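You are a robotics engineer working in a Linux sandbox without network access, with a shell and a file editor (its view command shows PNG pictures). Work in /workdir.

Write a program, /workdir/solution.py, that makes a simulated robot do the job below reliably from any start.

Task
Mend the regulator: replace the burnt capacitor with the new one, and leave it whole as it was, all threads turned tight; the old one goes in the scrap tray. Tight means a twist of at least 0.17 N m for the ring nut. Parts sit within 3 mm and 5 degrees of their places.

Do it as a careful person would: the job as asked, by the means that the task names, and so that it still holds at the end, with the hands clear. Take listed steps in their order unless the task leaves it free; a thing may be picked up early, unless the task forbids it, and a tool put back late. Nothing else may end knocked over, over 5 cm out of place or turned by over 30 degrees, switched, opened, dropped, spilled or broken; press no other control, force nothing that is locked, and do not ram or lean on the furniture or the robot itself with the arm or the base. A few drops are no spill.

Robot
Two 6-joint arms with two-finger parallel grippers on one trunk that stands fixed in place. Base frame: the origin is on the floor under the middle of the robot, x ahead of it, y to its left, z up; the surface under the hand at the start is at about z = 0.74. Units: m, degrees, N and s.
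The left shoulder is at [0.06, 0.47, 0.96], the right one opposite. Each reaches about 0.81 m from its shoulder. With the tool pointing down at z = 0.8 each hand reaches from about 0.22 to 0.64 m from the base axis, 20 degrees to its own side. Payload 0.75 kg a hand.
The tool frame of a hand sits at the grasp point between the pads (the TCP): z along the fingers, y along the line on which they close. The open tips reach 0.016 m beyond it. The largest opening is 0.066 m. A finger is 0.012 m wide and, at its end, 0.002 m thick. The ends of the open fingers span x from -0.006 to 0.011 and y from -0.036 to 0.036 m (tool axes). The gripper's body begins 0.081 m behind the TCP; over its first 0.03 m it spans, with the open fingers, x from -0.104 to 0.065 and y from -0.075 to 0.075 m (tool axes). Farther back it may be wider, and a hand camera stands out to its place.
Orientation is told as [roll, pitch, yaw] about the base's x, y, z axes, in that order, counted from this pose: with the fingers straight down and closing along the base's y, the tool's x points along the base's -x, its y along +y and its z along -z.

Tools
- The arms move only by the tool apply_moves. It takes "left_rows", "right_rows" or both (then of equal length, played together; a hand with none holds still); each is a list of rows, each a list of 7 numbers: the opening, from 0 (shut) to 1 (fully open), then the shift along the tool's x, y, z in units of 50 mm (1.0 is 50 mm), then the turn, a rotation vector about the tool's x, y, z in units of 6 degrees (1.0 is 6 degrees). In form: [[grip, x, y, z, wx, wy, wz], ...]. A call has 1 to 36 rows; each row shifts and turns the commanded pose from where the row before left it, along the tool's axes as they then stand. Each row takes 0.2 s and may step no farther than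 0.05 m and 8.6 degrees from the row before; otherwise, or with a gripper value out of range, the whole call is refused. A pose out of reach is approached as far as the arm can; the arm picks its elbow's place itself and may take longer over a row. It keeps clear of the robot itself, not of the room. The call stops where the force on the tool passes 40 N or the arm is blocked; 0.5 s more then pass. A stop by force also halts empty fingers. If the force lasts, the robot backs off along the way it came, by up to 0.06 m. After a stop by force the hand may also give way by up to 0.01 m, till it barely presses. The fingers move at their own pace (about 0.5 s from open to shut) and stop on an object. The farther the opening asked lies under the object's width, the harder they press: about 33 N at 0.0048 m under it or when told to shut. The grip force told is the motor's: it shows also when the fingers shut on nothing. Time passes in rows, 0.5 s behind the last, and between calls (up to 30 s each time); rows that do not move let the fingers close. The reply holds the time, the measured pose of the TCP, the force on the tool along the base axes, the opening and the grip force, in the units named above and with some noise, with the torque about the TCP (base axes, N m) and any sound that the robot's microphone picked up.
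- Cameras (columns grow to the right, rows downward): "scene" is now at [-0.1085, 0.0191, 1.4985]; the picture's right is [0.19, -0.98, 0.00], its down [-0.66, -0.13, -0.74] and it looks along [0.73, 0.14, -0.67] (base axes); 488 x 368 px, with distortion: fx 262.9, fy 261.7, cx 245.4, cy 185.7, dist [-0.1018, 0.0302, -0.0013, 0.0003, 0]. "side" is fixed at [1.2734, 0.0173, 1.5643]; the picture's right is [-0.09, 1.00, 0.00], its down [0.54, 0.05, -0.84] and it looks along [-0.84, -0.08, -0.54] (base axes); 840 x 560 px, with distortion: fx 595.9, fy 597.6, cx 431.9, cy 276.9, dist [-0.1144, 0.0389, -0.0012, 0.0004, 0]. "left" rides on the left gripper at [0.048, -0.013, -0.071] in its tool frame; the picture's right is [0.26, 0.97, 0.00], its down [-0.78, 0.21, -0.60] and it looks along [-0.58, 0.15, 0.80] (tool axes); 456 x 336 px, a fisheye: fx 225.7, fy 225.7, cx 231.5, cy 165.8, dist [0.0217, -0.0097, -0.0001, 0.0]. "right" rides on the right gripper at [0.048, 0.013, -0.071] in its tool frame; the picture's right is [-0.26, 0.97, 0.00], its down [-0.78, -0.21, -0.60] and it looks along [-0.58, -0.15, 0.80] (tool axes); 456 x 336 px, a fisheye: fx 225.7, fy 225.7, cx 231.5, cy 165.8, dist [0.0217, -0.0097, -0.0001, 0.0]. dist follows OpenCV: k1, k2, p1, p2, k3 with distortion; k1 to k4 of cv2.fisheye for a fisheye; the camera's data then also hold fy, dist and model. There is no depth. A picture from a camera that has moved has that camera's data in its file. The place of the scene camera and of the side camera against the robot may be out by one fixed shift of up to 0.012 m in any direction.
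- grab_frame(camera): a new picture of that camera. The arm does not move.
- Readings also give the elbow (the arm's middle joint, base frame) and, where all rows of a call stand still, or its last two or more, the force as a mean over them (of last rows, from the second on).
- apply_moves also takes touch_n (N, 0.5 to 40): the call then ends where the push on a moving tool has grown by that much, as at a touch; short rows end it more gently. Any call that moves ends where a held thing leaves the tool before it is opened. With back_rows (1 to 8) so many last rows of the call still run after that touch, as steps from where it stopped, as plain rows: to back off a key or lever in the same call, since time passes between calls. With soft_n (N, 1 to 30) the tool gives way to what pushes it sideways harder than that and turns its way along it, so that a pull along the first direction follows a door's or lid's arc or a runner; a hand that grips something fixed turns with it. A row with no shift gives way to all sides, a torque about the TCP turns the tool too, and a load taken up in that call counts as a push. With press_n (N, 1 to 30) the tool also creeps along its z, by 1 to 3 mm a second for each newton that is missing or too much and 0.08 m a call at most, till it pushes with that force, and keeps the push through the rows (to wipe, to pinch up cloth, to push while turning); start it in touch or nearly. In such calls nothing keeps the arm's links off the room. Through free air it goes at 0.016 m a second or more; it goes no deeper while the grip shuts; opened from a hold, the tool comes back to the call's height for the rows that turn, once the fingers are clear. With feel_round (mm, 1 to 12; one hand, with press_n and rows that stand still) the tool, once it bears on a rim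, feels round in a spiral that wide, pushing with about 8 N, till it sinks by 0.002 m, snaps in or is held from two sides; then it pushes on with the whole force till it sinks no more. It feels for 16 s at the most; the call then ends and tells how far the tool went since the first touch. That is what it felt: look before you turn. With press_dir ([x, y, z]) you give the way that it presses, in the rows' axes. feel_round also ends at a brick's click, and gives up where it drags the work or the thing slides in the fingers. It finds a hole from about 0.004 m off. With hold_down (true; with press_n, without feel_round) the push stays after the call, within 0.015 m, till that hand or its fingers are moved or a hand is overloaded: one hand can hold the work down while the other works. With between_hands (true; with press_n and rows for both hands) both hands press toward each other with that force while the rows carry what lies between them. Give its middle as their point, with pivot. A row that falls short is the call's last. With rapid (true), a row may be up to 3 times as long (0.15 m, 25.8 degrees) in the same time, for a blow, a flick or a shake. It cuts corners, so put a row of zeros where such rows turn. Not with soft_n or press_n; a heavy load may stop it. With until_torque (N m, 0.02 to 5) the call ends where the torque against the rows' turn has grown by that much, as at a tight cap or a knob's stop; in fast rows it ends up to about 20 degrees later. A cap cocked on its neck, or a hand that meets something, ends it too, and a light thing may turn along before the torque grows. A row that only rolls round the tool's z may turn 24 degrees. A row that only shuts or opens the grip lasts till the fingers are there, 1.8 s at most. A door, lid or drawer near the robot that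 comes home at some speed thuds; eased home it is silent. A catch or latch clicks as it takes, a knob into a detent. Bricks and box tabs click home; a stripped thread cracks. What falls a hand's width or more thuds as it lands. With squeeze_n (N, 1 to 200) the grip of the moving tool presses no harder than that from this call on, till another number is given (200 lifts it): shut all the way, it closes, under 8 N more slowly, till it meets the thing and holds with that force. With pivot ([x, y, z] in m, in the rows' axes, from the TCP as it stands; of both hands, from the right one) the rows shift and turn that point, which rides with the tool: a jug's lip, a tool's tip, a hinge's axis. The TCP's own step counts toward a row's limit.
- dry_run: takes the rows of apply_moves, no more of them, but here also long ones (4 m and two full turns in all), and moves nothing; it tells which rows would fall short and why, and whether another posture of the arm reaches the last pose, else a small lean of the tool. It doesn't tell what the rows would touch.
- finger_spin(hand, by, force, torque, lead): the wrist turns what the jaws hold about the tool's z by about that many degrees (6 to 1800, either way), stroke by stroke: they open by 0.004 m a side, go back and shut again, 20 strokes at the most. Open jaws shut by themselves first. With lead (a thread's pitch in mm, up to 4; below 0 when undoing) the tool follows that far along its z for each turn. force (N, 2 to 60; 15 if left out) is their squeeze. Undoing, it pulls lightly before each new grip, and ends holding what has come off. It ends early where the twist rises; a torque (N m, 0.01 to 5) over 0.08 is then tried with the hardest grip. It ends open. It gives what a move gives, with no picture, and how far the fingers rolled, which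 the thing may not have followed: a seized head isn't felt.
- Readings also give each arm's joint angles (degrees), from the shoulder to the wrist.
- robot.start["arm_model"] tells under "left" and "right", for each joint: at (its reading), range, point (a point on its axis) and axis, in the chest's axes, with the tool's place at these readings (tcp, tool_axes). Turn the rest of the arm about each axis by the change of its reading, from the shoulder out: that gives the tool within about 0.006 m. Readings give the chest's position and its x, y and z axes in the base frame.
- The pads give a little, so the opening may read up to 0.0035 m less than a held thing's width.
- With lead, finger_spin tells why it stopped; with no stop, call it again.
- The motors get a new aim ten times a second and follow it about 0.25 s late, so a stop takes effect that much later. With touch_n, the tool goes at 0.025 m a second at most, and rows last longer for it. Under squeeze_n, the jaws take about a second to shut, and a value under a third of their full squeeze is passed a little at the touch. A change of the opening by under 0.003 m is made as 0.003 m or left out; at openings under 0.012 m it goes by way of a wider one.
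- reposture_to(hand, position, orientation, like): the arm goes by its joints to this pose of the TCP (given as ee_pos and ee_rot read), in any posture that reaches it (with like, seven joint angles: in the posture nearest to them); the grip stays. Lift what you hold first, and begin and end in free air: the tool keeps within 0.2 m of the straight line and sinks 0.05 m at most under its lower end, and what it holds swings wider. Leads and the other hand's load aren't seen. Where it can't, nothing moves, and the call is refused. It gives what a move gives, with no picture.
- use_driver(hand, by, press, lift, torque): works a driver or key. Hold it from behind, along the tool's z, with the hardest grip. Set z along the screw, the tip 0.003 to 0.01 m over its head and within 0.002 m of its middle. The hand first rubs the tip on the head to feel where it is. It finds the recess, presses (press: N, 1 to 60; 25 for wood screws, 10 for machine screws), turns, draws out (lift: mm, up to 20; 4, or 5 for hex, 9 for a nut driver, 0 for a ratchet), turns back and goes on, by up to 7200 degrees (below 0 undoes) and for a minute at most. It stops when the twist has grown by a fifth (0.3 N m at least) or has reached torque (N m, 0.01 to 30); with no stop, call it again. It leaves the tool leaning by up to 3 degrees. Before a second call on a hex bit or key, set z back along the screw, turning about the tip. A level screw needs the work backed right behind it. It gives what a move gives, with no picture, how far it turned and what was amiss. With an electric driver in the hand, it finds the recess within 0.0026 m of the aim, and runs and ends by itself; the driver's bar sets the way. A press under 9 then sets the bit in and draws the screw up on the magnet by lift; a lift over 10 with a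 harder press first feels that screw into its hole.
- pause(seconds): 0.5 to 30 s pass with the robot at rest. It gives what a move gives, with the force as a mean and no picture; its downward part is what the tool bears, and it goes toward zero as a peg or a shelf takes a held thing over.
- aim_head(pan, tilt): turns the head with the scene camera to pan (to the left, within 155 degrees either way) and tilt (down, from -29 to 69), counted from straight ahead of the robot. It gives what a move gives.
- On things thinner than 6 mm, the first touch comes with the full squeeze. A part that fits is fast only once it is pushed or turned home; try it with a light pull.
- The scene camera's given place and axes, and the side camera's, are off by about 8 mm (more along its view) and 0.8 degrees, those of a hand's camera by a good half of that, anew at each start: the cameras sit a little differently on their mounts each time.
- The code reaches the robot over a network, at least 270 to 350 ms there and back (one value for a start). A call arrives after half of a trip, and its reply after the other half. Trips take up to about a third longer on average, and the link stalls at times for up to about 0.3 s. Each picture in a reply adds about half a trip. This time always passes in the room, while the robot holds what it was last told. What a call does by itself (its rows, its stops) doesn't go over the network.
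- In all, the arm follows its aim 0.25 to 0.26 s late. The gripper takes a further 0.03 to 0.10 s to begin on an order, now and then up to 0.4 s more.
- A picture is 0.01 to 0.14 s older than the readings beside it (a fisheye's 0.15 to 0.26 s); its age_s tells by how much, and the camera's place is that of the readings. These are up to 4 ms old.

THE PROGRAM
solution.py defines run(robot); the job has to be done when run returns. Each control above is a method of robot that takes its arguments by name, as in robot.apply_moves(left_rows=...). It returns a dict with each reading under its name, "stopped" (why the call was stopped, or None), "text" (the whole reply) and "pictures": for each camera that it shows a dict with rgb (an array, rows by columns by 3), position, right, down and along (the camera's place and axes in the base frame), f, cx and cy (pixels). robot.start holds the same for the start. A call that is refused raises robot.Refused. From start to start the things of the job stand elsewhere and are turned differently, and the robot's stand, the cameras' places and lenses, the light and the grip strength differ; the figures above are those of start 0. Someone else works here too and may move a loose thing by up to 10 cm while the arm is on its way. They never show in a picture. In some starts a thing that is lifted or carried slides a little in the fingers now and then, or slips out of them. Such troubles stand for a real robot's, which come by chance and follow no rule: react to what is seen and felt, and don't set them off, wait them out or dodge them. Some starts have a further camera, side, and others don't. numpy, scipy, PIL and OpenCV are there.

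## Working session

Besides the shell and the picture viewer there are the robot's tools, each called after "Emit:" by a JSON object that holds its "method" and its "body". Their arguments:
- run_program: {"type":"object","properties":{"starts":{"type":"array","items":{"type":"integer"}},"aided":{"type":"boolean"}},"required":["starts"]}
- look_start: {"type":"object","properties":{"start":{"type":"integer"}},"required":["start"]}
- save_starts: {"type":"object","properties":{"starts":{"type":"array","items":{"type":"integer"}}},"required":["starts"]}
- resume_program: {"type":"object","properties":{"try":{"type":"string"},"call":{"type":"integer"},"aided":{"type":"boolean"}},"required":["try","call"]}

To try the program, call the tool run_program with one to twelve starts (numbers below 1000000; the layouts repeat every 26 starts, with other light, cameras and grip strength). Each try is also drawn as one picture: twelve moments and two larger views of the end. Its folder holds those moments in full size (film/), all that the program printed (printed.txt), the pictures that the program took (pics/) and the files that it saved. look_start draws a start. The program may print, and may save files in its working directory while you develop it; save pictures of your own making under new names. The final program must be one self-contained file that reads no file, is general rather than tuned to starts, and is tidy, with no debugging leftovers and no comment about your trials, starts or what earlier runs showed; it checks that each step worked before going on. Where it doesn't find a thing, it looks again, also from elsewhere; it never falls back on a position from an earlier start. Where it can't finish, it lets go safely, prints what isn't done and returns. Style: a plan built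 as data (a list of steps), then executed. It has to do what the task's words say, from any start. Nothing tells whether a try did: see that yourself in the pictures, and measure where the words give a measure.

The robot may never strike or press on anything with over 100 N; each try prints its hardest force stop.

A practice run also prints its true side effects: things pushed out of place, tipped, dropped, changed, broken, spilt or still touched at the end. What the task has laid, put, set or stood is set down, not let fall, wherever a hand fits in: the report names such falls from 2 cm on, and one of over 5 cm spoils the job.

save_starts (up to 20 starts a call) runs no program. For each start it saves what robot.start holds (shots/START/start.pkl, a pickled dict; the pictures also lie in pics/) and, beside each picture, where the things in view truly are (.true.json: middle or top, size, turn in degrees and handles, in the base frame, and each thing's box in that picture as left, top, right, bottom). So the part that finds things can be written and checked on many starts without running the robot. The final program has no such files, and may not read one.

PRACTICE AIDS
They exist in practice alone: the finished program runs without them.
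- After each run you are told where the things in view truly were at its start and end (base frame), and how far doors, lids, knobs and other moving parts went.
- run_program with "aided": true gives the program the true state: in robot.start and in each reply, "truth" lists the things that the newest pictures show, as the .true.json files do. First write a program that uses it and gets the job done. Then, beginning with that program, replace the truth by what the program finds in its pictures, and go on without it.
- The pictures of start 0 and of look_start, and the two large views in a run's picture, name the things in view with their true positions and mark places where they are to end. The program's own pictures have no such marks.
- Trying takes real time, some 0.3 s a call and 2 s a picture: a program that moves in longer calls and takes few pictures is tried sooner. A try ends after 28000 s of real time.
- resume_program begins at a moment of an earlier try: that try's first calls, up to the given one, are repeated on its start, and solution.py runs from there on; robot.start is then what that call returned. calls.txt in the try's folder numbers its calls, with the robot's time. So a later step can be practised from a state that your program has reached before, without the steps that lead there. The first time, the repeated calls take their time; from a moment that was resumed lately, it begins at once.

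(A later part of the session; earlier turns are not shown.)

```bash
cd /workdir; cat dev/w1.py dev/b1.py
```

```text
# ---------------------------------------------------------------- the things of the job

TABLE_TOP, BOARD_TOP = 0.74, 0.764
SHAFT, SOCKET = 30.0, -22.0
BELLY = 18.5 * MM
DIGITS = [(30, -21.5, 2.3, 'red ink'), (11.6, -10.7, 1.1, 'ink'), (11.1, 10.8, 2.3, 'ink'),
          (30, 21.5, 2.3, 'ink'), (48.6, 10.8, 2.2, 'ink')]


def walls(x, y, height, thick, floor, material, **options):
    """An open box."""
    return [Box(a, b, (0, height), material, **options) for a, b in (
        ((-x, x), (y - thick, y)), ((-x, x), (-y, thick - y)), ((x - thick, x), (-y, y)), ((-x, thick - x), (-y, y)))
    ] + [Box((-x, x), (-y, y), (0, floor), material, 0)]


# Each thing's origin is the middle of its foot; x runs along the regulator, toward its knob.
SHAPES = {
    'table': [Box((-2000, 2000), (-2000, 2000), (-10, 0), 'table', 0)],
    'board': [Box((-300, 300), (-160, 160), (0, 24), 'board', 8, 'board edge')],
    'tray': [Box((-55, 55), (-44.3, 44.3), (0, 24), 'red', corner=10), Box((-30, 30), (-44.5, -44), (5, 20), 'white', 0)],
    'regulator': walls(60, 29, 11, 2.8, 2, 'slate') + [
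        Box((-49, 49), (-25, 25), (2, 5), 'green'), Box((-34.9, -9.1), (-21.9, 21.9), (5, 16), 'white', 2),
        Box((-47.7, -38.5), (-12, 12), (5, 14), 'blue', 2), Drum(13, (5, 29.5), 'black', 2, SHAFT),
        Drum(9.5, (29, 38), 'black', 0, SHAFT), Drum(6.2, (38, 51), 'white', 1.5, SHAFT), Drum(2.9, (51, 62), 'white', 1.5, SHAFT)],
    'cover': [Box((-60.2, 60.2), (-29.2, 29.2), (0, 31), 'cream', sides='shaded cream'), Drum(6.1, (31, 31.05), 'ink', 1.5, SHAFT)] + [
        Box((x - w, x + w), (y - 4.1, y + 4.1), (31, 31.05), ink, 2, corner=0.5) for x, y, w, ink in DIGITS],
    'nut': [Drum(12.2, (0, 8.7), 'polished brass', sides='brass'), Drum(6.35, (8.7, 8.8), 'hole', 1.0)],
    'knob': [Drum(14.5, (0, 14.7), 'gloss', sides='black'), Box((-1.0, 1.4), (-13.5, -3), (15.8, 16.2), 'white', 1.0)],
    'burnt capacitor': [Box((-8.7, 8.7), (-17.6, 17.6), (6, 31), 'brown', 1.5)],
    'new capacitor': [Box((-9, 9), (-18, 18), (6, 31), 'gloss', 1.5)],
}
# Seen from above, the new capacitor's sides mirror what lies under it, and only its top face can be trusted.
TOP_FACE = [Box((-8.8, 8.8), (-17.8, 17.8), (30.95, 31), 'gloss', 1.5, corner=0.8)]
SIZES = {'board': (600, 320, 24), 'tray': (110, 90, 24), 'regulator': (120, 58, 62), 'cover': (120, 58, 31), 'nut': (25, 25, 9),
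         'knob': (30, 30, 16), 'burnt capacitor': (18, 36, 31), 'new capacitor': (18, 36, 31)}
SEATS = {name: shift(x * MM, 0, z * MM) for name, x, z in (
    ('cover', 0, 11), ('nut', SHAFT, 42), ('knob', SHAFT, 53), ('burnt capacitor', SOCKET, 6), ('new capacitor', SOCKET, 6))}

# The ways in which a thing may rest on a surface, each with the swing of yaw that covers all its looks.
UPRIGHT, LYING, UPTURNED = np.eye(4), shift(BELLY, 0, 9 * MM) @ turn('y', -90), shift(z=31 * MM) @ turn('y', 180)
RESTS = {'board': [(UPRIGHT, 20)], 'tray': [(UPRIGHT, 90)], 'regulator': [(UPRIGHT, 180)], 'cover': [(UPRIGHT, 180)],
         'nut': [(UPRIGHT, 0)], 'knob': [(UPRIGHT, 180)], 'burnt capacitor': [(LYING, 90)],
         'new capacitor': [(up(UPRIGHT, 2), 90), (LYING, 90)]}
# Further ways in which a thing may land. The regulator may lean on the board's edge or lie on either of its long sides.
FALLS = {'burnt capacitor': [(UPTURNED, 90)], 'new capacitor': [(UPTURNED, 90)],
         'regulator': [(turn('x', roll) @ shift(0, np.sign(roll) * 29 * MM), 15 if 0 < roll < 90 else 50)
                       for roll in (26, 30, 35, 40, 45, 90, -90)]}


# The print on a capacitor's broad sides, a character to the millimetre. It tells which end of a lying capacitor is its top.
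PRINT = """
..####....####.........#####..
...####...###.....#..#.###....
....###...####....#..#####....
...###....#####...##.#######..
..###.......###...########....
..####.##.####....#######.....
...###.....###.....###........
..............................
..............................
..............................
.....##..###..####...##...#...
.....#######..####...##..##...
....########.##..#....##.##...
...#####.######..#....####....
...######..#######.....###....
....#########.####.....###....
.........###...##.......#.....
"""


def read_print(pic, camera, pose):
    """Seeks the print on a capacitor that lies near a pose, either way round. Gives its likeness and the capacitor's pose by it."""
    marks = np.pad([[c == '#' for c in text] for text in PRINT.split()], ((2, 1), (0, 0))).astype(np.float32)
    marks = cv2.GaussianBlur(cv2.resize(marks, None, fx=2, fy=2), (0, 0), 1.2)
    z, y = np.mgrid[19.75:-20:-0.5, -24.75:25:0.5]
    face, found = np.stack([9 + 0 * y, y, z], -1) * MM, []
    for yaw in np.add.outer((0, 180), range(-9, 10, 3)).flat:
        middle = pose @ shift(z=BELLY) @ turn('x', yaw)
        uv = pic.project(apply(inv(camera) @ middle, face))
        shade = features(pic.sample(uv))[..., 0]
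        likeness = cv2.matchTemplate(shade, marks, cv2.TM_CCOEFF_NORMED)
        v, u = np.unravel_index(likeness.argmax(), likeness.shape)
        found.append((likeness.max(), middle @ shift(0, (u - 20) * MM / 2, (20 - v) * MM / 2 - BELLY)))
    return max(found, key=lambda f: f[0])


def gripper_shapes(width):
    """A rough hull of a gripper in its tool's axes, to tell what it hides from the other hand's camera."""
    w = width / 2 / MM
    return [Box(x, (-y, y), z, 'unknown', 0) for x, y, z in (
        ((-8, 13), w + 8, (0, 18)), ((-15, 17), w + 16, (-20, 0)), ((-32, 27), w + 26, (-70, -20)),
        ((-32, 32), 78, (-120, -62)), ((-106, 67), 35, (-200, -78)))]


def gripper_points(width):
    """Points on the underside of a gripper (fingers, rail, motor and camera), in its tool's axes."""
    body = [np.mgrid[a:b:5j, -y:y:5j, -81:-80].reshape(3, -1).T * MM for a, b, y in ((-30, 30, 75), (-104, 65, 35))]
    return np.vstack(finger_hulls(width) + body)


class Thing:
    """A rigid thing. Its seat is its pose on its host: the regulator, a hand, or the room (None)."""

    def __init__(self, name):
        self.name, self.shapes, self.size = name, SHAPES[name], np.array(SIZES.get(name, (0, 0, 0))) * MM
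        self.host, self.seat, self.rest, self.fallen = None, None, UPRIGHT, False

    @property
    def pose(self):
        return self.seat if self.host is None else self.host.pose @ self.seat

    @property
    def root(self):
        return self.host.root if isinstance(self.host, Thing) else self

    @property
    def hull(self):
        return apply(self.pose, corners(self.size * [-0.5, -0.5, 0], self.size * [0.5, 0.5, 1]))

    def covers(self, points, margin=0.0):
        """Which points lie over or under this thing."""
        pose = self.pose
        local = ((points - apply(pose, self.size * UP / 2)) * [1, 1, 0]) @ pose[:3, :3]
        return (abs(local) < np.maximum(self.size / 2 + margin, 1e-3)).all(-1)

    def put(self, pose, host=None):
        self.host, self.seat = host, pose if host is None else inv(host.pose) @ pose


# ---------------------------------------------------------------- keeping track of the things

SEEN, SURE, FIRM, LEGIBLE = 0.3, 0.45, 0.55, 0.6
NEAR, FAR = (9, 6, 4, 3, 2, 2), (22, 14, 9, 5, 3, 2, 2)
JOLTS = [shift(0, 0.004), shift(0, -0.004), shift(0.004), shift(-0.004)]  # free a fit that has taken an edge for its neighbour
FIXED, PLAY = spread(0.01, 0.01), spread(1.2, 0.35)
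# What may happen to a held thing: how far it sinks (mm), give or take (mm, degrees), and how much better that has to fit.
GRIP_CHANGES = [(0, 1.2, 0.3, NEAR, 0), (5, 1.2, 1, NEAR, 0.11), (0, 5, 0.3, FAR, 0.16), (0, 5, 10, FAR, 0.2)]
SPIN = {'knob': 6}  # degrees by which a round thing may turn between the pads
SKEW = np.radians([0.6, 0.7, 0.9, 2.5, 1.8, 4.5])


def on_surface(mm, degrees):
    return spread((mm, mm, 0.01), (0.01, 0.01, degrees))


def printed(thing, rest):
    """Whether a thing that rests in this way shows the new capacitor's print on top."""
    return thing.name == 'new capacitor' and 45 < tilt_of(rest) < 135


class Bench:
    """What is known of the things and of the arms' errors: a Kalman filter that is fed with pictures."""

    def __init__(self, link):
        self.link, self.latest = link, None
        self.things = {name: Thing(name) for name in SHAPES}
        self.slots = {item: slice(6 * i, 6 * i + 6) for i, item in enumerate(link.hands + list(self.things.values()))}
        self.cov = variance(*[SKEW] * len(link.hands), *[FIXED] * len(self.things))
        self['table'].put(shift(z=TABLE_TOP))
        for name in ('cover', 'nut', 'knob', 'burnt capacitor'):
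            self.seat(self[name])

    def __getitem__(self, name):
        return self.things[name]

    def seat(self, part, mm=0.0):
        part.host, part.seat, part.rest = self['regulator'], up(SEATS[part.name], mm), UPRIGHT

    def place(self, thing, pose, mm, degrees):
        """Notes that a thing rests at a pose, give or take."""
        slot = self.slots[thing]
        thing.put(pose)
        self.cov[slot, :] = self.cov[:, slot] = 0
        self.cov[slot, slot] = variance(on_surface(mm, degrees))

    def drop(self, thing, pose):
        """Notes that a thing may have fallen from a pose."""
        self.place(thing, slid(standing(*pose[:2, 3], self.level(pose[:3, 3]), -90) @ thing.rest, pose), 10, 10)
        thing.fallen = True

    def doubt(self, things, sigma):
        """Notes that some things may all be off by one and the same nudge."""
        for a, b in itertools.product(things, things):
            self.cov[self.slots[a], self.slots[b]] += variance(sigma)

    def whole(self, thing):
        """The shapes of a thing and of all that sits on it."""
        return thing.shapes + [Placed(s, t.seat) for t in self.things.values() if t.host is thing for s in t.shapes]

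    def held(self, hand):
        return next((t for t in self.things.values() if t.host is hand), None)

    def loose(self):
        return [t for t in self.things.values() if t.host is None and t.seat is not None and t.name != 'table']

    def scene(self, viewer, without=()):
        """All that is known to be there, as a camera on the viewer (a hand or None) would see it."""
        things = [t for t in self.things.values() if t.root is t and t.seat is not None and t not in without]
        return ([(self.whole(t), t.pose) for t in things]
                + [(gripper_shapes(h.width), h.pose) for h in self.link.hands if h is not viewer])

    def level(self, points):
        """The height of the board or the table under some points."""
        on_board = self['board'].seat is not None and self['board'].covers(points)
        return np.where(on_board, BOARD_TOP, TABLE_TOP)

    def heights(self, points, margin, but=None):
        """The top of whatever stands within a margin of each of some points."""
        top, loose = np.full(np.shape(points)[:-1], TABLE_TOP), self.loose()
        for t in self.things.values():
            if t.root in loose and t.root is not but:
                top = np.where(t.covers(points, margin), np.maximum(top, t.hull[:, 2].max()), top)
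        return top

    def free(self, points, margin, but):
        """Which points keep a margin from the loose things and from the board's edge."""
        return self.heights(points, margin, but) < self.level(points) + MM

    def picture(self, hand):
        camera = hand.side if hand else 'scene'
        pic = Picture(self.link.call('grab_frame', camera=camera)['pictures'][camera])
        return without_fingers(pic, hand.mount, hand.width) if hand else pic

    def search(self, pic, camera, thing, point, radius, viewer=None, levels=(BOARD_TOP, TABLE_TOP)):
        """The best agreement that a thing reaches anywhere within a radius of a point, its pose there and the way it rests."""
        shapes, backdrop = self.whole(thing), self.scene(viewer, [thing])
        ground = [(t.shapes, t.pose) for t in (self['table'], self['board']) if t.seat is not None and t is not thing]
        others = [t for t in self.things.values() if t.root is not thing and t.name not in ('table', 'board')]
        known = [t.hull for t in others if t.root.seat is not None]
        known += [apply(h.pose, corners(b.lo, b.hi)) for h in self.link.hands if h is not viewer for b in gripper_shapes(h.width)]
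        unknown = pic.hiding(apply(inv(camera), hull) for hull in known)
        best, most = (0.0, None, None), 0.0
        rests = RESTS[thing.name] + FALLS.get(thing.name, []) * thing.fallen
        for z, (rest, swing) in itertools.product(levels, rests if viewer else rests[:1]):
            start = standing(*point[:2], z, -90) @ rest
            allowed = lambda p: (thing.name == 'board') | (self.level(p) == z) & self.free(p, 0.003, thing)
            in_holder = viewer and thing.name == 'new capacitor' and tilt_of(rest) < 45
            if in_holder and tilt_of(thing.rest) > 45 or z == BOARD_TOP and 0 < tilt_of(rest) < 60:
                continue
            for rough, pose in scan(unknown, camera, shapes, start, 0.02 if in_holder else radius, swing, ground, allowed):
                fit, eye = Fit(shapes, pose), Fit(None, camera)
                refine(pic, eye, np.eye(4), [fit], variance(spread((0.01, 0.01, 4), 0.6), on_surface(10, 10)), backdrop, (5, 3, 2))
                score = min(1.5 * rough, agreement(pic, eye.pose, shapes, fit.pose, backdrop + [(shapes, fit.pose)]))
                if viewer and printed(thing, rest):
                    likeness, fit.pose = read_print(pic, eye.pose, fit.pose)
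                    score = likeness * (likeness > LEGIBLE)
                pose = slid(pose, camera @ inv(eye.pose) @ fit.pose)
                core = apply(pose, corners(thing.size * [-0.35, -0.35, 0.15], thing.size * [0.35, 0.35, 0.85]))
                if rough * score > most and (thing.name == 'board' or (self.heights(core, 0, thing) < core[:, 2]).all()):
                    best, most = (score, pose, rest), rough * score
        return best

    def prior(self, hand, things):
        """How the poses of a hand and of some things hang on the filter's state, and their covariance."""
        H = np.zeros((6 + 6 * len(things), len(self.cov)))
        H[:6, self.slots[hand]] = hand.arm.chain(hand.q + hand.skew)[1]
        for k, thing in enumerate(things, 1):
            H[6 * k:6 * k + 6, self.slots[thing]] = np.eye(6) * (thing.host is None)
        return H, H @ self.cov @ H.T + variance(PLAY, *[spread(3, 2) if t.host else FIXED for t in things])

    def align(self, pic, hand, start, reaches, moves=None):
        """Fits the hand and the things in its view to a picture: each seen thing's agreement, the fits and their covariance.
        The fit sets out from a start of the hand, and with some things moved in their own axes."""
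        carried = [self.held(h) for h in self.link.hands if h is not hand and self.held(h)]
        near = [t for t in self.loose() + carried if t.name == 'board' or gap(t.pose, hand.pose)[0] < 0.35]
        while True:
            tool, fits = Fit(None, hand.arm.forward(hand.q + hand.skew)), [Fit(self.whole(t), t.pose) for t in near]
            tool.pose, backdrop = start, self.scene(hand, near)
            for thing, fit in zip(near, fits):
                fit.pose = fit.pose @ (moves or {}).get(thing, np.eye(4))
            cov = refine(pic, tool, hand.mount, fits, self.prior(hand, near)[1], backdrop, reaches)
            scene = backdrop + [(f.shapes, f.pose) for f in fits]
            scores = {t: agreement(pic, tool.pose @ hand.mount, f.shapes, f.pose, scene) for t, f in zip(near, fits)}
            if all(score >= SEEN for score in scores.values()):
                return scores, [tool] + fits, cov
            near = [t for t in near if scores[t] >= SEEN]

    def learn(self, hand, things, fits, cov):
        """Takes the outcome of a fit into the filter."""
        H, prior = self.prior(hand, things)
        gain = self.cov @ H.T @ np.linalg.inv(prior)
        change = gain @ np.concatenate([between(f.prior, f.pose) for f in fits])
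        self.cov -= gain @ (prior - cov) @ gain.T
        for h in self.link.hands:
            h.skew, h.offset = h.skew + change[self.slots[h]], h.offset + change[self.slots[h]]
        for thing in self.loose():
            thing.put(nudged(thing.pose, change[self.slots[thing]]))
        hand.offset, hand.looked = hand.arm.solve(fits[0].pose, hand.q + hand.skew) - hand.q, True
        for thing, fit in zip(things, fits[1:]):
            thing.put(fit.pose, thing.host)

    def check_grip(self, pic, hand):
        """Finds how the held thing sits in the fingers, where it may have slid, swung or turned."""
        thing = self.held(hand)
        by_its_top = thing.name == 'new capacitor' and tilt_of(thing.seat) > 132
        shapes, back = TOP_FACE if by_its_top else self.whole(thing), inv(hand.pose)
        spin = thing.seat[:3, 2] * np.radians(SPIN.get(thing.name, 0))
        backdrop, tries = [(s, back @ pose) for s, pose in self.scene(hand, [thing])], []
        for sunk, mm, degrees, reaches, handicap in GRIP_CHANGES:
            fit, cov = Fit(shapes, back @ up(thing.pose, -sunk)), variance(FIXED, spread((mm, 0.3, mm), (0.3, degrees, 0.1)))
            cov[-3:, -3:] += np.outer(spin, spin)
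            refine(pic, Fit(None, np.eye(4)), hand.mount, [fit], cov, backdrop, reaches)
            tries.append((agreement(pic, hand.mount, shapes, fit.pose, backdrop + [(shapes, fit.pose)]) - handicap, fit.pose))
        score, seat = max(tries, key=lambda t: t[0])
        if score >= SEEN:
            thing.seat = seat
        return score

    def look(self, hand, target, radius=0.13, wary=False):
        """Takes a picture with a hand's camera and corrects the places of the hand and of the things.
        A target that isn't plainly where it was, or any if wary, is sought within a radius. Tells if it was seen."""
        self.latest = pic = self.picture(hand)
        if self.held(hand):
            self.check_grip(pic, hand)
        self.doubt([hand], np.radians([0.02] * 6))
        for thing in self.loose():
            self.doubt([thing], on_surface(*[0.05 if thing.name == 'board' else 1.5 if thing is target else 0.3] * 2))
        starts, reaches = [hand.pose], NEAR if hand.looked else FAR
        if not hand.looked:
            found = self.search(pic, hand.pose @ hand.mount, target, target.pose[:3, 3], 0.06, hand)[1]
            starts += [] if found is None else [target.pose @ inv(found) @ hand.pose]
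        scores, fits, cov = max((self.align(pic, hand, s, reaches) for s in starts), key=lambda a: sum(a[0].values()))
        if target.name == 'regulator' and scores.get(target, 0) < FIRM:
            again = max((self.align(pic, hand, hand.pose, NEAR, {target: move}) for move in JOLTS), key=lambda a: a[0].get(target, 0))
            if again[0].get(target, 0) > max(SURE, scores.get(target, 0) + 0.05):
                scores, fits, cov = again
        plain = scores.get(target, 0) > SURE + (-0.07 if target.name in ('regulator', 'board', 'tray') else 0.1)
        if radius and (wary or not plain):
            score, pose, rest = self.search(pic, fits[0].pose @ hand.mount, target, target.pose[:3, 3], radius, hand)
            moved = pose is not None and (gap(pose, target.pose)[0] > 0.02 or rest is not target.rest)
            if score > max(SURE if moved else SEEN, scores.get(target, 0)) + 0.05:
                self.place(target, pose, 8, 5)
                target.rest = rest
                scores, fits, cov = self.align(pic, hand, fits[0].pose, reaches)
        if scores:
            self.learn(hand, list(scores), fits, cov)
        if target in scores and printed(target, target.rest):
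            likeness, pose = read_print(pic, hand.pose @ hand.mount, target.pose)
            if likeness > LEGIBLE and gap(pose, target.pose)[0] > 0.004:
                self.place(target, pose, 3, 3)
        return target in scores

    def inspect(self, hand, part):
        """Finds how a part sits on the regulator. Gives its agreement with the picture."""
        regulator, seat = part.host, part.seat
        self.look(hand, regulator, 0.02, True)
        part.host, part.seat = None, None
        backdrop, camera, tries = self.scene(hand), hand.pose @ hand.mount, []
        for mm in (0, 8):
            fit, cov = Fit(part.shapes, regulator.pose @ up(seat, mm)), variance(FIXED, spread((1, 1, 3), (0.5, 0.5, 10)))
            refine(self.latest, Fit(None, camera), np.eye(4), [fit], cov, backdrop, NEAR)
            score = agreement(self.latest, camera, fit.shapes, fit.pose, backdrop + [(fit.shapes, fit.pose)])
            tries.append((score - 0.01 * mm, fit.pose))
        score, pose = max(tries, key=lambda t: t[0])
        part.put(pose, regulator)
        return score
```

```bash
cd /workdir; cat dev/g1.py dev/m1.py
```

```text
"""Replaces the burnt capacitor of a regulator.

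PLAN, at the end of this file, lists the steps. The things are found by fitting models of their edges to the cameras'
pictures; the same fits tell by how much the arms' readings are off. The left hand carries and steadies the regulator,
the right one takes its parts off and puts them on. A step that doesn't work out is run again from what is then seen.
"""
import copy
import itertools

import cv2
import numpy as np
from scipy.ndimage import map_coordinates
from scipy.spatial.transform import Rotation

MM = 0.001
UP = np.array([0.0, 0.0, 1.0])


# ---------------------------------------------------------------- poses (4 x 4 matrices)

def frame(p=(0, 0, 0), R=np.eye(3)):
    T = np.eye(4)
    T[:3, :3], T[:3, 3] = R, p
    return T


def shift(x=0.0, y=0.0, z=0.0):
    return frame((x, y, z))


def turn(axis, degrees):
    return frame(R=Rotation.from_euler(axis, degrees, degrees=True).as_matrix())


def inv(T):
    return frame(-T[:3, :3].T @ T[:3, 3], T[:3, :3].T)


def apply(T, points):
    return np.asarray(points) @ T[:3, :3].T + T[:3, 3]


def unit(v):
    return v / (np.linalg.norm(v, axis=-1, keepdims=True) + 1e-12)


def rotvec(R):
    return Rotation.from_matrix(R).as_rotvec()


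def nudged(T, d):
    """T shifted by d[:3] and turned by d[3:] about its own origin, both in the outer axes."""
    return frame(T[:3, 3] + d[:3], Rotation.from_rotvec(d[3:]).as_matrix() @ T[:3, :3])


def between(A, B):
    """The nudge that takes A to B."""
    return np.r_[B[:3, 3] - A[:3, 3], rotvec(B[:3, :3] @ A[:3, :3].T)]


def gap(A, B):
    """Distance (m) and angle (degrees) between two poses."""
    d = between(A, B)
    return np.linalg.norm(d[:3]), np.degrees(np.linalg.norm(d[3:]))


def yaw_of(T):
    return np.degrees(np.arctan2(T[1, 0] - T[0, 1], T[0, 0] + T[1, 1]))


def tilt_of(T):
    return np.degrees(np.arccos(np.clip(T[2, 2], -1, 1)))


def standing(x, y, z, yaw):
    return shift(x, y, z) @ turn('z', yaw)


def wrap(degrees, period=360.0):
    return (degrees + period / 2) % period - period / 2


def nearest_rotation(M):
    u, _, vt = np.linalg.svd(np.asarray(M, float))
    return u @ vt


def spread(mm, degrees):
    """Standard deviations of a pose, as a nudge."""
    return np.r_[np.broadcast_to(mm, 3) * MM, np.radians(np.broadcast_to(degrees, 3))]


def variance(*spreads):
    return np.diag(np.concatenate(spreads) ** 2)


def up(pose, mm):
    return shift(z=mm * MM) @ pose


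def slid(A, B):
    """A, slid and turned on a level surface to lie as near to B as it can."""
    return nudged(A, between(A, B) * [1, 1, 0, 0, 0, 1])


DOWN = frame(R=np.diag([-1.0, 1.0, -1.0]))


# ---------------------------------------------------------------- arms

JOINTS = [0, 1, 3, 4, 5, 6]
WRIST, REACH = 0.2, 0.57
PLATE = (0.184, 0.853)  # x and z of the front edge of the plate that carries the arms, with the room that they keep to it
OPENING = 0.066
GIVE = np.radians([0.3, 0.32, 0.28, 0.4, 0.4, 0.0])
DRAG = np.radians([[-0.04, -1.07, -0.38, -0.04, -0.1, 0.0], [0.04, 0.59, 0.35, 0.04, 0.1, 0.0]])


class Arm:
    """The kinematics of one arm."""

    def __init__(self, start, side):
        model = start['arm_model'][side]
        chest = frame(start['chest position'], nearest_rotation(np.array(start['chest axes']).T))
        self.at, self.range = np.radians(model['at'])[JOINTS], np.radians(model['range'])[JOINTS]
        self.points = apply(chest, np.array(model['point'])[JOINTS])
        self.axes = unit(np.array(model['axis'])[JOINTS]) @ chest[:3, :3].T
        self.tool = chest @ frame(model['tcp'], nearest_rotation(np.array(model['tool_axes']).T))
        self.shoulder = self.points[1]

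    def chain(self, q):
        """The tool's pose and its Jacobian."""
        R, t, axes, points = np.eye(3), np.zeros(3), np.empty((6, 3)), np.empty((6, 3))
        for j in range(6):
            axes[j], points[j] = R @ self.axes[j], R @ self.points[j] + t
            R = R @ cv2.Rodrigues(self.axes[j] * (q[j] - self.at[j]))[0]
            t = points[j] - R @ self.points[j]
        T = frame(t, R) @ self.tool
        return T, np.vstack([np.cross(axes, T[:3, 3] - points).T, axes.T])

    def forward(self, q):
        return self.chain(q)[0]

    def solve(self, T, q):
        for _ in range(25):
            now, J = self.chain(q)
            miss = between(now, T)
            if abs(miss).max() < 2e-6:
                break
            step = np.linalg.solve(J.T @ J + 1e-5 * np.eye(6), J.T @ miss)
            q = q + step * min(1.0, 0.3 / abs(step).max())
        return q

    def stretch(self, T):
        """How far the wrist is from the shoulder with the tool at T."""
        return np.linalg.norm(apply(T, [0, 0, -WRIST]) - self.shoulder)


def line(A, B, step, degrees=5.5):
    """Poses on the straight way from A to B, without A."""
    dist, angle = gap(A, B)
    n = max(1, int(np.ceil(max(dist / step, angle / degrees))))
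    return [nudged(A, between(A, B) * (i + 1) / n) for i in range(n)]


class Hand:
    """Moves one hand to true poses, making up for the joints' friction and for the errors of their readings.
    skew holds those errors as all pictures so far tell them, offset as the last picture does."""

    def __init__(self, link, start, side):
        self.link, self.side, self.arm = link, side, Arm(start, side)
        self.offset, self.skew, self.looked = np.zeros(6), np.zeros(6), False
        self.drag, self.grip = DRAG.copy(), 1.0
        self.update(start)
        pic = Picture(start['pictures'][side])
        self.mount = fit_mount(pic, inv(self.read) @ pic.told, self.width)[0]

    def update(self, reply):
        value = lambda name: np.array(reply[f'{self.side}_{name}'], float)
        self.read = frame(value('ee_pos'), Rotation.from_euler('xyz', value('ee_rot'), degrees=True).as_matrix()) @ DOWN
        self.q = self.arm.solve(self.read, np.radians(value('joint angles'))[JOINTS])
        self.force, self.torque = value('wrist_force'), value('ft_torque')
        self.width = float(value('width'))

    @property
    def pose(self):
        return self.arm.forward(self.q + self.offset)

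    def posture(self, pose):
        """The joint angles for a pose, with the elbow up and the wrist bent down."""
        q = self.arm.solve(pose, np.radians([45, 35, 80, 0, 60, 0]))
        if q[4] < 0:
            q = self.arm.solve(pose, q * [1, 1, 1, 1, -1, 1] + [0, 0, 0, np.pi, 0, np.pi])
        return wrap(q - self.offset, 2 * np.pi)

    def strain(self, pose):
        """Above 1 where a pose is out of reach, too near the end of a joint's range or the plate, or has the wrist nearly straight."""
        q = self.posture(pose)
        room = np.minimum(q - self.arm.range[:, 0], self.arm.range[:, 1] - q).min()
        overlap = (PLATE - apply(self.arm.forward(q), gripper_points(OPENING))[:, ::2]).min(1).max()
        return max(self.arm.stretch(pose) / REACH, 1.1 - room, 1.25 - q[4], 1 + 8 * overlap)

    def halfway(self, pose):
        """A pose between the present one and another, turned the way round that the wrist can follow."""
        return frame((self.pose[:3, 3] + pose[:3, 3]) / 2, self.arm.forward((self.q + self.posture(pose)) / 2 + self.offset)[:3, :3])

    def lead(self):
        """How far each joint's aim lies beyond the joint, judged by its motor's torque."""
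        T, J = self.arm.chain(self.q)
        lever = J[:3, :3].T - np.cross(J[3:, :3].T, WRIST * T[:3, 2])
        return -GIVE * np.r_[lever @ self.force, J[3:, 3:].T @ self.torque]

    def rows(self, path, grip, push):
        """Rows that take the hand along a path of true poses and end with a push, and each joint's last travel."""
        q, lead = self.q, self.lead()
        aims, travel = [self.arm.forward(q + lead)], np.zeros(6)
        for i, pose in enumerate(path):
            step = self.arm.solve(pose, q + self.offset) - self.offset - q
            travel = np.where(step * travel > 0, travel + step, step)
            lead = lead + (np.where(step > 0, self.drag[1], self.drag[0]) - lead) * np.minimum(0.85, abs(travel) / np.radians(0.15))
            if i == 0:
                aims += line(aims[-1], self.arm.forward(q + lead), 0.04)
            q = q + step
            aims += line(aims[-1], self.arm.forward(q + lead), 0.048, 8.0)
        if push is not None:
            strain = GIVE * (self.arm.chain(q)[1][:3].T @ push)
            lead = lead + (np.where(strain > 0, self.drag[1], self.drag[0]) - lead) * np.minimum(1, abs(strain) / np.radians(0.3))
            aims += line(aims[-1], self.arm.forward(q + lead + strain), 0.005)
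        return steps(aims, grip), travel

    def send(self, rows, **options):
        for i in range(0, len(rows), 36):
            reply = self.link.call('apply_moves', **{self.side + '_rows': rows[i:i + 36]}, **options)
            if reply['stopped']:
                break
        self.grip = rows[-1][0]
        return reply['stopped']

    def move(self, *poses, grip=None, step=0.03, push=None, **options):
        """Goes through the poses; tells why it was stopped, if it was."""
        path = [self.pose]
        for pose in poses:
            path += line(path[-1], pose, step)
        rows, travel = self.rows(path[1:], self.grip if grip is None else grip, push)
        stopped = self.send(rows + [row(rows[-1][0])] * 2, **options)
        if not stopped and not options and push is None:
            seen = np.clip(self.lead(), DRAG[0] - np.radians(0.5), DRAG[1] + np.radians(0.5))
            for k, moved in enumerate((travel < -np.radians(1), travel > np.radians(1))):
                self.drag[k, 1:3] += 0.5 * (moved * (seen - self.drag[k]))[1:3]
        return stopped

    def settle(self, pose, mm, **options):
        """Goes to a pose and corrects till the hand reads it, asking a little less each time."""
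        for allowed in mm * np.linspace(1, 2.6, 9):
            stopped = self.move(pose, **options)
            miss = between(self.pose, pose)
            if stopped or (np.linalg.norm(miss[:3] * [1, 1, 0.7]) < allowed * MM and gap(self.pose, pose)[1] < 0.6 * allowed):
                break
        return stopped

    def ease(self):
        """Takes the strain out of the joints, so that the hand doesn't jump when it lets go."""
        aim = self.arm.forward(self.q + self.lead())
        return self.send(steps([aim] + line(aim, self.arm.forward(self.q), 0.01), self.grip))

    def roll(self, degrees, pace=20, **options):
        """Rolls about the tool's own axis, clockwise as seen from the wrist, by at most pace degrees a row."""
        n = int(abs(degrees) / (pace + 0.1)) + 1
        return self.send([row(self.grip, spin=(0, 0, np.radians(degrees) / n))] * n, **options)

    def fingers(self, width, **options):
        return self.send([row(min(1.0, width / OPENING))], **options)


def row(grip, move=(0, 0, 0), spin=(0, 0, 0)):
    return [float(v) for v in (grip, *np.divide(move, 0.05), *np.degrees(spin) / 6)]


def steps(aims, grip):
    return [row(grip, s[:3, 3], rotvec(s[:3, :3])) for s in (inv(a) @ b for a, b in zip(aims, aims[1:]))]


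class Link:
    """Passes calls to the robot and their readings to the hands."""

    def __init__(self, robot):
        self.robot, self.heard, self.time = robot, '', 0.0
        self.hands = [Hand(self, robot.start, side) for side in ('left', 'right')]

    def call(self, name, **arguments):
        reply = getattr(self.robot, name)(**arguments)
        self.time = reply.get('time_s', self.time)
        self.heard = ' '.join(line for line in reply['text'].splitlines() if line.startswith('heard'))
        for hand in self.hands:
            if hand.side + '_ee_pos' in reply:
                hand.update(reply)
        return reply
```

```bash
cd /workdir; sed -n 255,290p dev/j1.py; cat dev/harness.py; cat dev/x4.py dev/x9.py; cat dev/mk.sh dev/fin.sh dev/off.py dev/h.sh
```

```text
    # ---- the nut

    def nut_pose(self, yaw):
        return self.bench['nut'].pose @ grasp(2, yaw)

    def grip_nut(self, yaw, look):
        """Takes a new grip on the nut, with the hand at a yaw against the regulator.
        The camera sees the regulator well only from the far end of a stroke."""
        hand, was = self.right, self.regulator.pose
        now = wrap(yaw_of(inv(was) @ hand.pose @ DOWN) - 60) + 60
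        if not hand.grip:
            hand.ease()
            hand.fingers(0.037)
        seen = not (look and now > 100 > yaw) or self.bench.look(hand, self.regulator, 0.02)
        if abs(now - yaw) > 8:
            self.check(hand, hand.roll(now - yaw))
        if look and yaw > 100:
            seen = self.bench.look(hand, self.regulator, 0.02)
        if not seen or gap(was, self.regulator.pose)[1] > 8:
            raise Trouble('the regulator did not stay in place')
        self.check(hand, hand.settle(self.nut_pose(yaw), 1.5))
        self.shut_on(hand, self.bench['nut'])

    def wind(self, degrees):
        """Notes that the nut was turned up its thread. Gives its height above its seat (mm)."""
        nut = self.bench['nut']
        height = np.clip((nut.seat - SEATS['nut'])[2, 3] / MM + degrees / 360 * PITCH, 0, THREAD)
        self.bench.seat(nut, height)
        return height

    def unscrew(self):
        hand, (near, far) = self.right, STROKE
        for stroke in range(int((THREAD - self.wind(0)) / PITCH * 360 / (far - near)) + 3):
            self.grip_nut(near, stroke % 4 == 1)
            self.check(hand, hand.roll(near - far))


# ================================================================ DEV HARNESS
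import builtins, pickle, time, os, traceback
np.set_printoptions(suppress=True, linewidth=220, precision=1)
def note(*a):
    with open('dbg.txt', 'a') as f: builtins.print(*a, file=f)
def rpy(T): return Rotation.from_matrix((T @ DOWN)[:3, :3]).as_euler('xyz', degrees=True)
def fmt(T): return f'{T[:3,3]*1000}{rpy(T)}'
def fmo(T): return f"{T[:3,3]*1000}{Rotation.from_matrix(T[:3,:3]).as_euler('xyz', degrees=True)}"
def mmdeg(d): return np.r_[d[:3]*1000, np.degrees(d[3:])]
DEV = {'n': 0, 'truth': None, 'pics': 0}
_call = Link.call
def call(self, name, **a):
    r = _call(self, name, **a); DEV['n'] += 1
    if r.get('truth'): DEV['truth'] = r['truth']
    DEV['text'] = r['text']
    s = f"#{DEV['n']} {name[:6]} t={r.get('time_s')}"
    for h in self.hands:
        if (h.side + '_rows' in a or a.get('hand') == h.side) and name != 'dry_run':
            s += f" {h.side[0].upper()}{len(a.get(h.side + '_rows', []))} {fmt(h.pose)} F{h.force} T{np.round(h.torque*100).astype(int)} w{h.width*1000:.1f} g{r[h.side+'_grasp_force']:.0f}"
    s += ' ' + ' '.join(f'{k}={np.round(v,2) if not isinstance(v,str) else v}' for k, v in a.items() if 'rows' not in k)
    extra = [l for l in r['text'].split('\n') if l.strip() and not l.startswith(('left_', 'right_', 'time_s', 'chest', 'head', 'left joints', 'right joints'))]
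    note(s, ('STOP ' + str(r['stopped'])[:100]) if r.get('stopped') else '', extra if extra and name != 'grab_frame' else '')
    return r
Link.call = call
def truth(name): return [t for t in DEV['truth'] if t['name'] == name and 'centre' in t][0]
def checkpoint(job, tag):
    robot, job.link.robot = job.link.robot, None
    def plain(o):
        return o
    with open(f"ck_{DEV['n']:03d}_{tag}.pkl", 'wb') as f:
        P = pickle.Pickler(f); P.persistent_id = lambda o: o.__name__ if isinstance(o, type) and globals().get(o.__name__) is o and o.__module__ == __name__ else None
        P.dump((job, DEV))
    job.link.robot = robot
    note(f"== checkpoint {DEV['n']} {tag}")
def restore(robot, path):
    with open(path, 'rb') as f:
        U = pickle.Unpickler(f); U.persistent_load = lambda n: globals()[n]
        job, dev = U.load()
    DEV.update(dev); job.link.robot = robot
    for n,t in job.bench.things.items(): t.shapes=SHAPES[n]
    return job
def draw(pic, camera, scene, only=None, sc=2, gamma=0.8):
    im = cv2.resize(((pic.rgb[:, :, ::-1] / 255.) ** gamma * 255).astype(np.uint8), None, fx=sc, fy=sc, interpolation=cv2.INTER_CUBIC)
    cs, _ = cv2.findContours(cv2.resize(pic.blocked.astype(np.uint8), None, fx=sc, fy=sc, interpolation=cv2.INTER_NEAREST), cv2.RETR_LIST, cv2.CHAIN_APPROX_SIMPLE); cv2.drawContours(im, cs, -1, (255, 100, 0), 1)
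    for shapes, pose in (only or scene):
        P, D, ch = outline(pic, camera, shapes, pose, scene)
        if not len(P): continue
        for u, c in zip((pic.project(apply(inv(camera) @ pose, P)) + 0.5) * sc - 0.5, ch): cv2.circle(im, tuple(np.round(u * 16).astype(int)), 12, (0, 255, 0) if c.any() else (255, 0, 255), -1, cv2.LINE_AA, 4)
    return im
def grid(ims, cols=2, out='/workdir/v/a.png'):
    ims = list(ims); h = max(i.shape[0] for i in ims); w = max(i.shape[1] for i in ims)
    ims = [cv2.copyMakeBorder(i, 0, h - i.shape[0], 0, w - i.shape[1], 0) for i in ims]
    while len(ims) % cols: ims.append(np.zeros_like(ims[0]))
    cv2.imwrite(out, np.vstack([np.hstack(ims[i:i + cols]) for i in range(0, len(ims), cols)]))

NAMES={'brown job board':'board','scrap tray':'tray','regulator base':'regulator','regulator cover':'cover','ring nut':'nut','speed knob':'knob','burnt capacitor':'burnt capacitor','new capacitor':'new capacitor'}
def tposes(truth):
    return {NAMES[t['name']]:(standing(*t['centre'][:2],t['foot_top_z'][0],t['yaw']),t.get('tilt',0)) for t in truth or [] if t['name'] in NAMES and 'foot_top_z' in t and 'centre' in t}
def truthline():
    tp=tposes(DEV['truth'])
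    out=[]
    for n,(p,t) in tp.items():
        if n in('board','tray'): continue
        if 'regulator' in tp and n in SEATS and gap(p,tp['regulator'][0]@SEATS[n])[0]<.06:
            d=inv(tp['regulator'][0]@SEATS[n])@p; out.append(f"{n[:5]} seat{np.round(d[:3,3]*1e3).astype(int)} y{yaw_of(d):.0f} t{t}")
        else: out.append(f"{n[:5]} {np.round(p[:3,3]*1e3).astype(int)} y{yaw_of(p):.0f} t{t}")
    return ' | '.join(out)
if 'Bench' in globals():
    _look,_align,_grip,_picture,_search,_inspect=Bench.look,Bench.align,Bench.check_grip,Bench.picture,Bench.search,Bench.inspect
    def picture(self,hand):
        pic=_picture(self,hand)
        if DEV['truth']: note('     T:',truthline())
        return pic
    def align(self,*a):
        r=_align(self,*a); DEV['scores']={t.name[:5]:round(s,2) for t,s in r[0].items()}; return r
    def search(self,pic,camera,thing,*a):
        t0=time.process_time(); r=_search(self,pic,camera,thing,*a); note('     search',thing.name,None if r[1] is None else fmo(r[1]@inv(r[2])),round(r[0],2),'lying' if r[1] is not None and r[2][2,2]<.5 else '',f'{time.process_time()-t0:.1f}s'); return r
    def check_grip(self,pic,hand):
        t=self.held(hand); b=t.seat; r=_grip(self,pic,hand); note('     grip',t.name,round(r,2),'moved',mmdeg(between(b,t.seat)),'seat',t.seat[:3,3]*1e3); return r
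    def inspect(self,hand,part):
        r=_inspect(self,hand,part); note('     inspect',part.name,round(r,2),mmdeg(between(SEATS[part.name],part.seat))); return r
    def look(self,hand,target,*a):
        before={n:(t.host.name if isinstance(t.host,Thing) else t.host.side if t.host else None,t.seat,t.rest) for n,t in self.things.items()}
        hs=[(h.q,h.offset,h.looked,h.width,h.mount,h.skew) for h in self.link.hands]; was=inv(target.pose)@hand.pose; cov=self.cov.copy()
        r=_look(self,hand,target,*a); pic=self.latest
        tp=tposes(DEV['truth'])
        note('     look',hand.side,target.name,r,DEV['scores'],'eps',mmdeg(between(hand.arm.forward(hand.q+hand.skew),hand.pose)),'rel',mmdeg(between(was,inv(target.pose)@hand.pose)),'err',mmdeg(between(tp[target.name][0],target.pose))[[0,1,5]] if target.name in tp else '')
        cv2.imwrite(f"l_{DEV['n']:03d}.jpg",draw(pic,hand.pose@hand.mount,self.scene(hand)))
        pickle.dump((pic.data,hand.side,target.name,a,before,hs,DEV['truth'],cov),open(f"k_{DEV['n']:03d}.pkl",'wb'))
        return r
    Bench.look,Bench.align,Bench.check_grip,Bench.picture,Bench.search,Bench.inspect=look,align,check_grip,picture,search,inspect
    _attempt,_recover=Job.attempt,Job.recover
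    def attempt(self,step,*a,**k):
        note('=====',step,a)
        try: r=_attempt(self,step,*a,**k)
        except Exception: note(traceback.format_exc()); raise
        self.bench.latest=None; checkpoint(self,step+''.join(x[:4] for x in a)); return r
    def recover(self):
        self.bench.latest=None; checkpoint(self,'trouble'); _recover(self)
    Job.attempt,Job.recover=attempt,recover
    def print(*a): note('!!!!',*a); builtins.print(f"#{DEV['n']}",*a)
def peek(job,camera):
    job.link.call('grab_frame',camera=camera); note('     T:',truthline())
def play(job,plan):
    for step in plan:
        if not job.attempt(*step): return print('NOT DONE',step)
# injected troubles, for testing the recovery
_run=run
def run(robot):
    todo=eval(open('/workdir/dev/inject.txt').read())
    for i,plan in enumerate(todo):
        try: os.mkdir(f'/workdir/dev/lock/{i}'); break
        except FileExistsError: continue
    builtins.print('INJECT',plan); note('INJECT',plan)
    plan=list(plan); state={'step':None}
    att=Job.attempt
    def attempt(self,step,*a,**k):
        state['step']=' '.join((step,*a)); state['job']=self
        return att(self,step,*a,**k)
    Job.attempt=attempt
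    send=Hand.send
    def snd(self,rows,**o):
        job=state.get('job')
        if job and job.bench.held(self) and len(rows)>=7 and np.abs(np.array(rows)[:,1:3]).sum()>1.0:
            for p in plan:
                if p[0]==state['step'] and p[1]=='drop':
                    plan.remove(p); k=max(1,int((len(rows)-2)*p[2]))
                    send(self,rows[:k]); send(self,[row(min(1,self.width/OPENING+.25))]); send(self,[row(0)])
                    note('INJECTED drop'); return 'the held thing left the tool'
        return send(self,rows,**o)
    Hand.send=snd
    press=Job.press
    def prs(self,hand,part,where):
        for p in plan:
            if p[0]==state['step'] and p[1]=='turn':
                plan.remove(p); w=where; where=lambda: self.regulator.pose@SEATS[part.name]@turn('z',p[2])@inv(part.seat)
                hand.settle(up(where(),14),0.8); note('INJECTED turn')
        return press(self,hand,part,where)
    Job.press=prs
    _run(robot)
def run(robot):
    job=restore(robot,'/workdir/runs/053_start1/ck_239_removeburn.pkl')
    todo={'new capacitor','knob'}
    press=Job.press
    def prs(self,hand,part,where):
        r=press(self,hand,part,where)
        if part.name in todo:
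            todo.discard(part.name); self.snapped.discard(part); note('INJECTED false miss'); return False
        return r
    Job.press=prs
    play(job,PLAN[6:])
    peek(job,'scene')
cd /workdir/dev; cat g1.py v1.py f1.py m1.py w1.py b1.py j1.py harness.py "$@" > ../solution.py
cd /workdir/dev; cat g1.py v1.py f1.py m1.py w1.py b1.py j1.py > ../solution.py
import sys; sys.path.insert(0,'/workdir/dev')
exec(''.join(open('/workdir/dev/'+f).read() for f in ('g1.py','v1.py','f1.py','m1.py','w1.py','b1.py','j1.py','harness.py')))
Bench.look,Bench.align,Bench.check_grip,Bench.picture,Bench.search,Bench.inspect=_look,_align,_grip,_picture,_search,_inspect
print=builtins.print
class FakeRobot:
    def __init__(s,st): s.start=pickle.load(open(f'/workdir/shots/{st}/start.pkl','rb'))
class FakeLink: pass
START=pickle.load(open('/workdir/shots/0/start.pkl','rb'))
def loadk(f):
    """bench, hand, target, pic, truth as they were before that look"""
    data,side,target,a,before,hs,truth,*cov=pickle.load(open(f,'rb'))
    link=FakeLink(); link.hands=[]
    for s,(q,off,looked,w,m,*rest) in zip(('left','right'),hs):
        h=Hand.__new__(Hand); h.side=s; h.arm=Arm(START,s); h.q,h.offset,h.width,h.mount=q,off,w,m; h.read=h.arm.forward(q); h.skew=rest[0] if cov else off; h.looked=looked if cov else True; link.hands.append(h)
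    b=Bench(link); H={h.side:h for h in link.hands}
    for n,(host,seat,rest) in before.items():
        b[n].host=H.get(host) or (b[host] if host else None); b[n].seat=seat
        if cov: b[n].rest=rest
        elif host is None and seat is not None: b.place(b[n],seat,2,2)
    if cov: b.cov=cov[0]
    else: b.cov[:12,:12]*=0.02
    hand=H[side]; pic=without_fingers(Picture(data),hand.mount,hand.width); b.picture=lambda h:pic
    return b,hand,b[target],pic,{n:p for n,(p,t) in tposes(truth).items() if t<3}
# h.sh run from to [width] : lines of dbg.txt between two call numbers
awk -v a=$2 -v b=$3 '/^#[0-9]+ /{n=substr($1,2)+0} n>=a&&n<=b' runs/$1/dbg.txt | grep -v grab_f | sed -E "s/(${5:-burnt}) (seat)?\[[^]]*\] y-?[0-9]+ t(0|90)( \| |$)//g; s/ +/ /g; s/\[ /[/g; s/apply_ //; s/\(the readings.*//" | cut -c1-${4:-200}
```

```bash
cd /workdir; ls runs | tail -30; ls runs/057_start89; cat runs/057_start89/printed.txt | head -40; head -30 runs/057_start89/calls.txt | cut -c1-200
```

```text
053_start1
053_start2
053_start3
053_start4
053_start6
054_start1
055_start73
055_start74
055_start75
055_start76
055_start77
055_start78
055_start79
055_start80
055_start81
055_start82
055_start83
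055_start84
057_start85
057_start86
057_start87
057_start88
057_start89
057_start90
057_start91
057_start92
057_start93
057_start94
057_start95
057_start96
calls.txt
ck_006_survey.pkl
ck_016_trouble.pkl
ck_024_trouble.pkl
ck_032_trouble.pkl
ck_040_trouble.pkl
ck_048_trouble.pkl
ck_056_trouble.pkl
ck_064_trouble.pkl
ck_072_trouble.pkl
ck_080_bring.pkl
ck_082_withdraw.pkl
dbg.txt
film
film.png
k_008.pkl
k_010.pkl
k_018.pkl
k_020.pkl
k_022.pkl
k_024.pkl
k_026.pkl
k_028.pkl
k_030.pkl
k_032.pkl
k_034.pkl
k_036.pkl
k_038.pkl
k_040.pkl
k_042.pkl
k_044.pkl
k_046.pkl
k_048.pkl
k_050.pkl
k_052.pkl
k_054.pkl
k_056.pkl
k_058.pkl
k_060.pkl
k_062.pkl
k_064.pkl
k_066.pkl
k_068.pkl
k_070.pkl
k_072.pkl
k_074.pkl
k_076.pkl
k_078.pkl
k_080.pkl
l_008.jpg
l_010.jpg
l_018.jpg
l_020.jpg
l_022.jpg
l_024.jpg
l_026.jpg
l_028.jpg
l_030.jpg
l_032.jpg
l_034.jpg
l_036.jpg
l_038.jpg
l_040.jpg
l_042.jpg
l_044.jpg
l_046.jpg
l_048.jpg
l_050.jpg
l_052.jpg
l_054.jpg
l_056.jpg
l_058.jpg
l_060.jpg
l_062.jpg
l_064.jpg
l_066.jpg
l_068.jpg
l_070.jpg
l_072.jpg
l_074.jpg
l_076.jpg
l_078.jpg
l_080.jpg
pics
printed.txt
solution.py
#16 bring: the regulator slipped out of the fingers
#24 bring: the regulator was not found
#32 bring: the regulator was not found
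#40 bring: the regulator was not found
#48 bring: the regulator was not found
#56 bring: the regulator was not found
#64 bring: the regulator was not found
#72 bring: the regulator was not found
#80 bring: the regulator was not found
#82 Not done: bring, remove knob, remove nut, remove cover, remove burnt capacitor, refit new capacitor, refit cover, refit nut, fasten, refit knob, replace, withdraw
1 2.0 s apply_moves
2 5.8 s apply_moves
3 7.9 s apply_moves
4 11.8 s apply_moves
5 13.3 s aim_head
6 13.7 s grab_frame
7 20.2 s apply_moves
8 20.6 s grab_frame
9 27.2 s apply_moves
10 27.6 s grab_frame
11 29.8 s apply_moves
12 32.3 s apply_moves
13 34.1 s apply_moves
14 36.3 s apply_moves
15 39.9 s apply_moves
16 41.2 s pause
17 49.5 s apply_moves
18 49.9 s grab_frame
19 78.2 s apply_moves
20 78.6 s grab_frame
21 94.5 s apply_moves
22 94.8 s grab_frame
23 110.4 s apply_moves
24 110.7 s grab_frame
25 131.4 s apply_moves
26 131.8 s grab_frame
27 161.9 s apply_moves
28 162.3 s grab_frame
29 177.7 s apply_moves
30 178.1 s grab_frame
```

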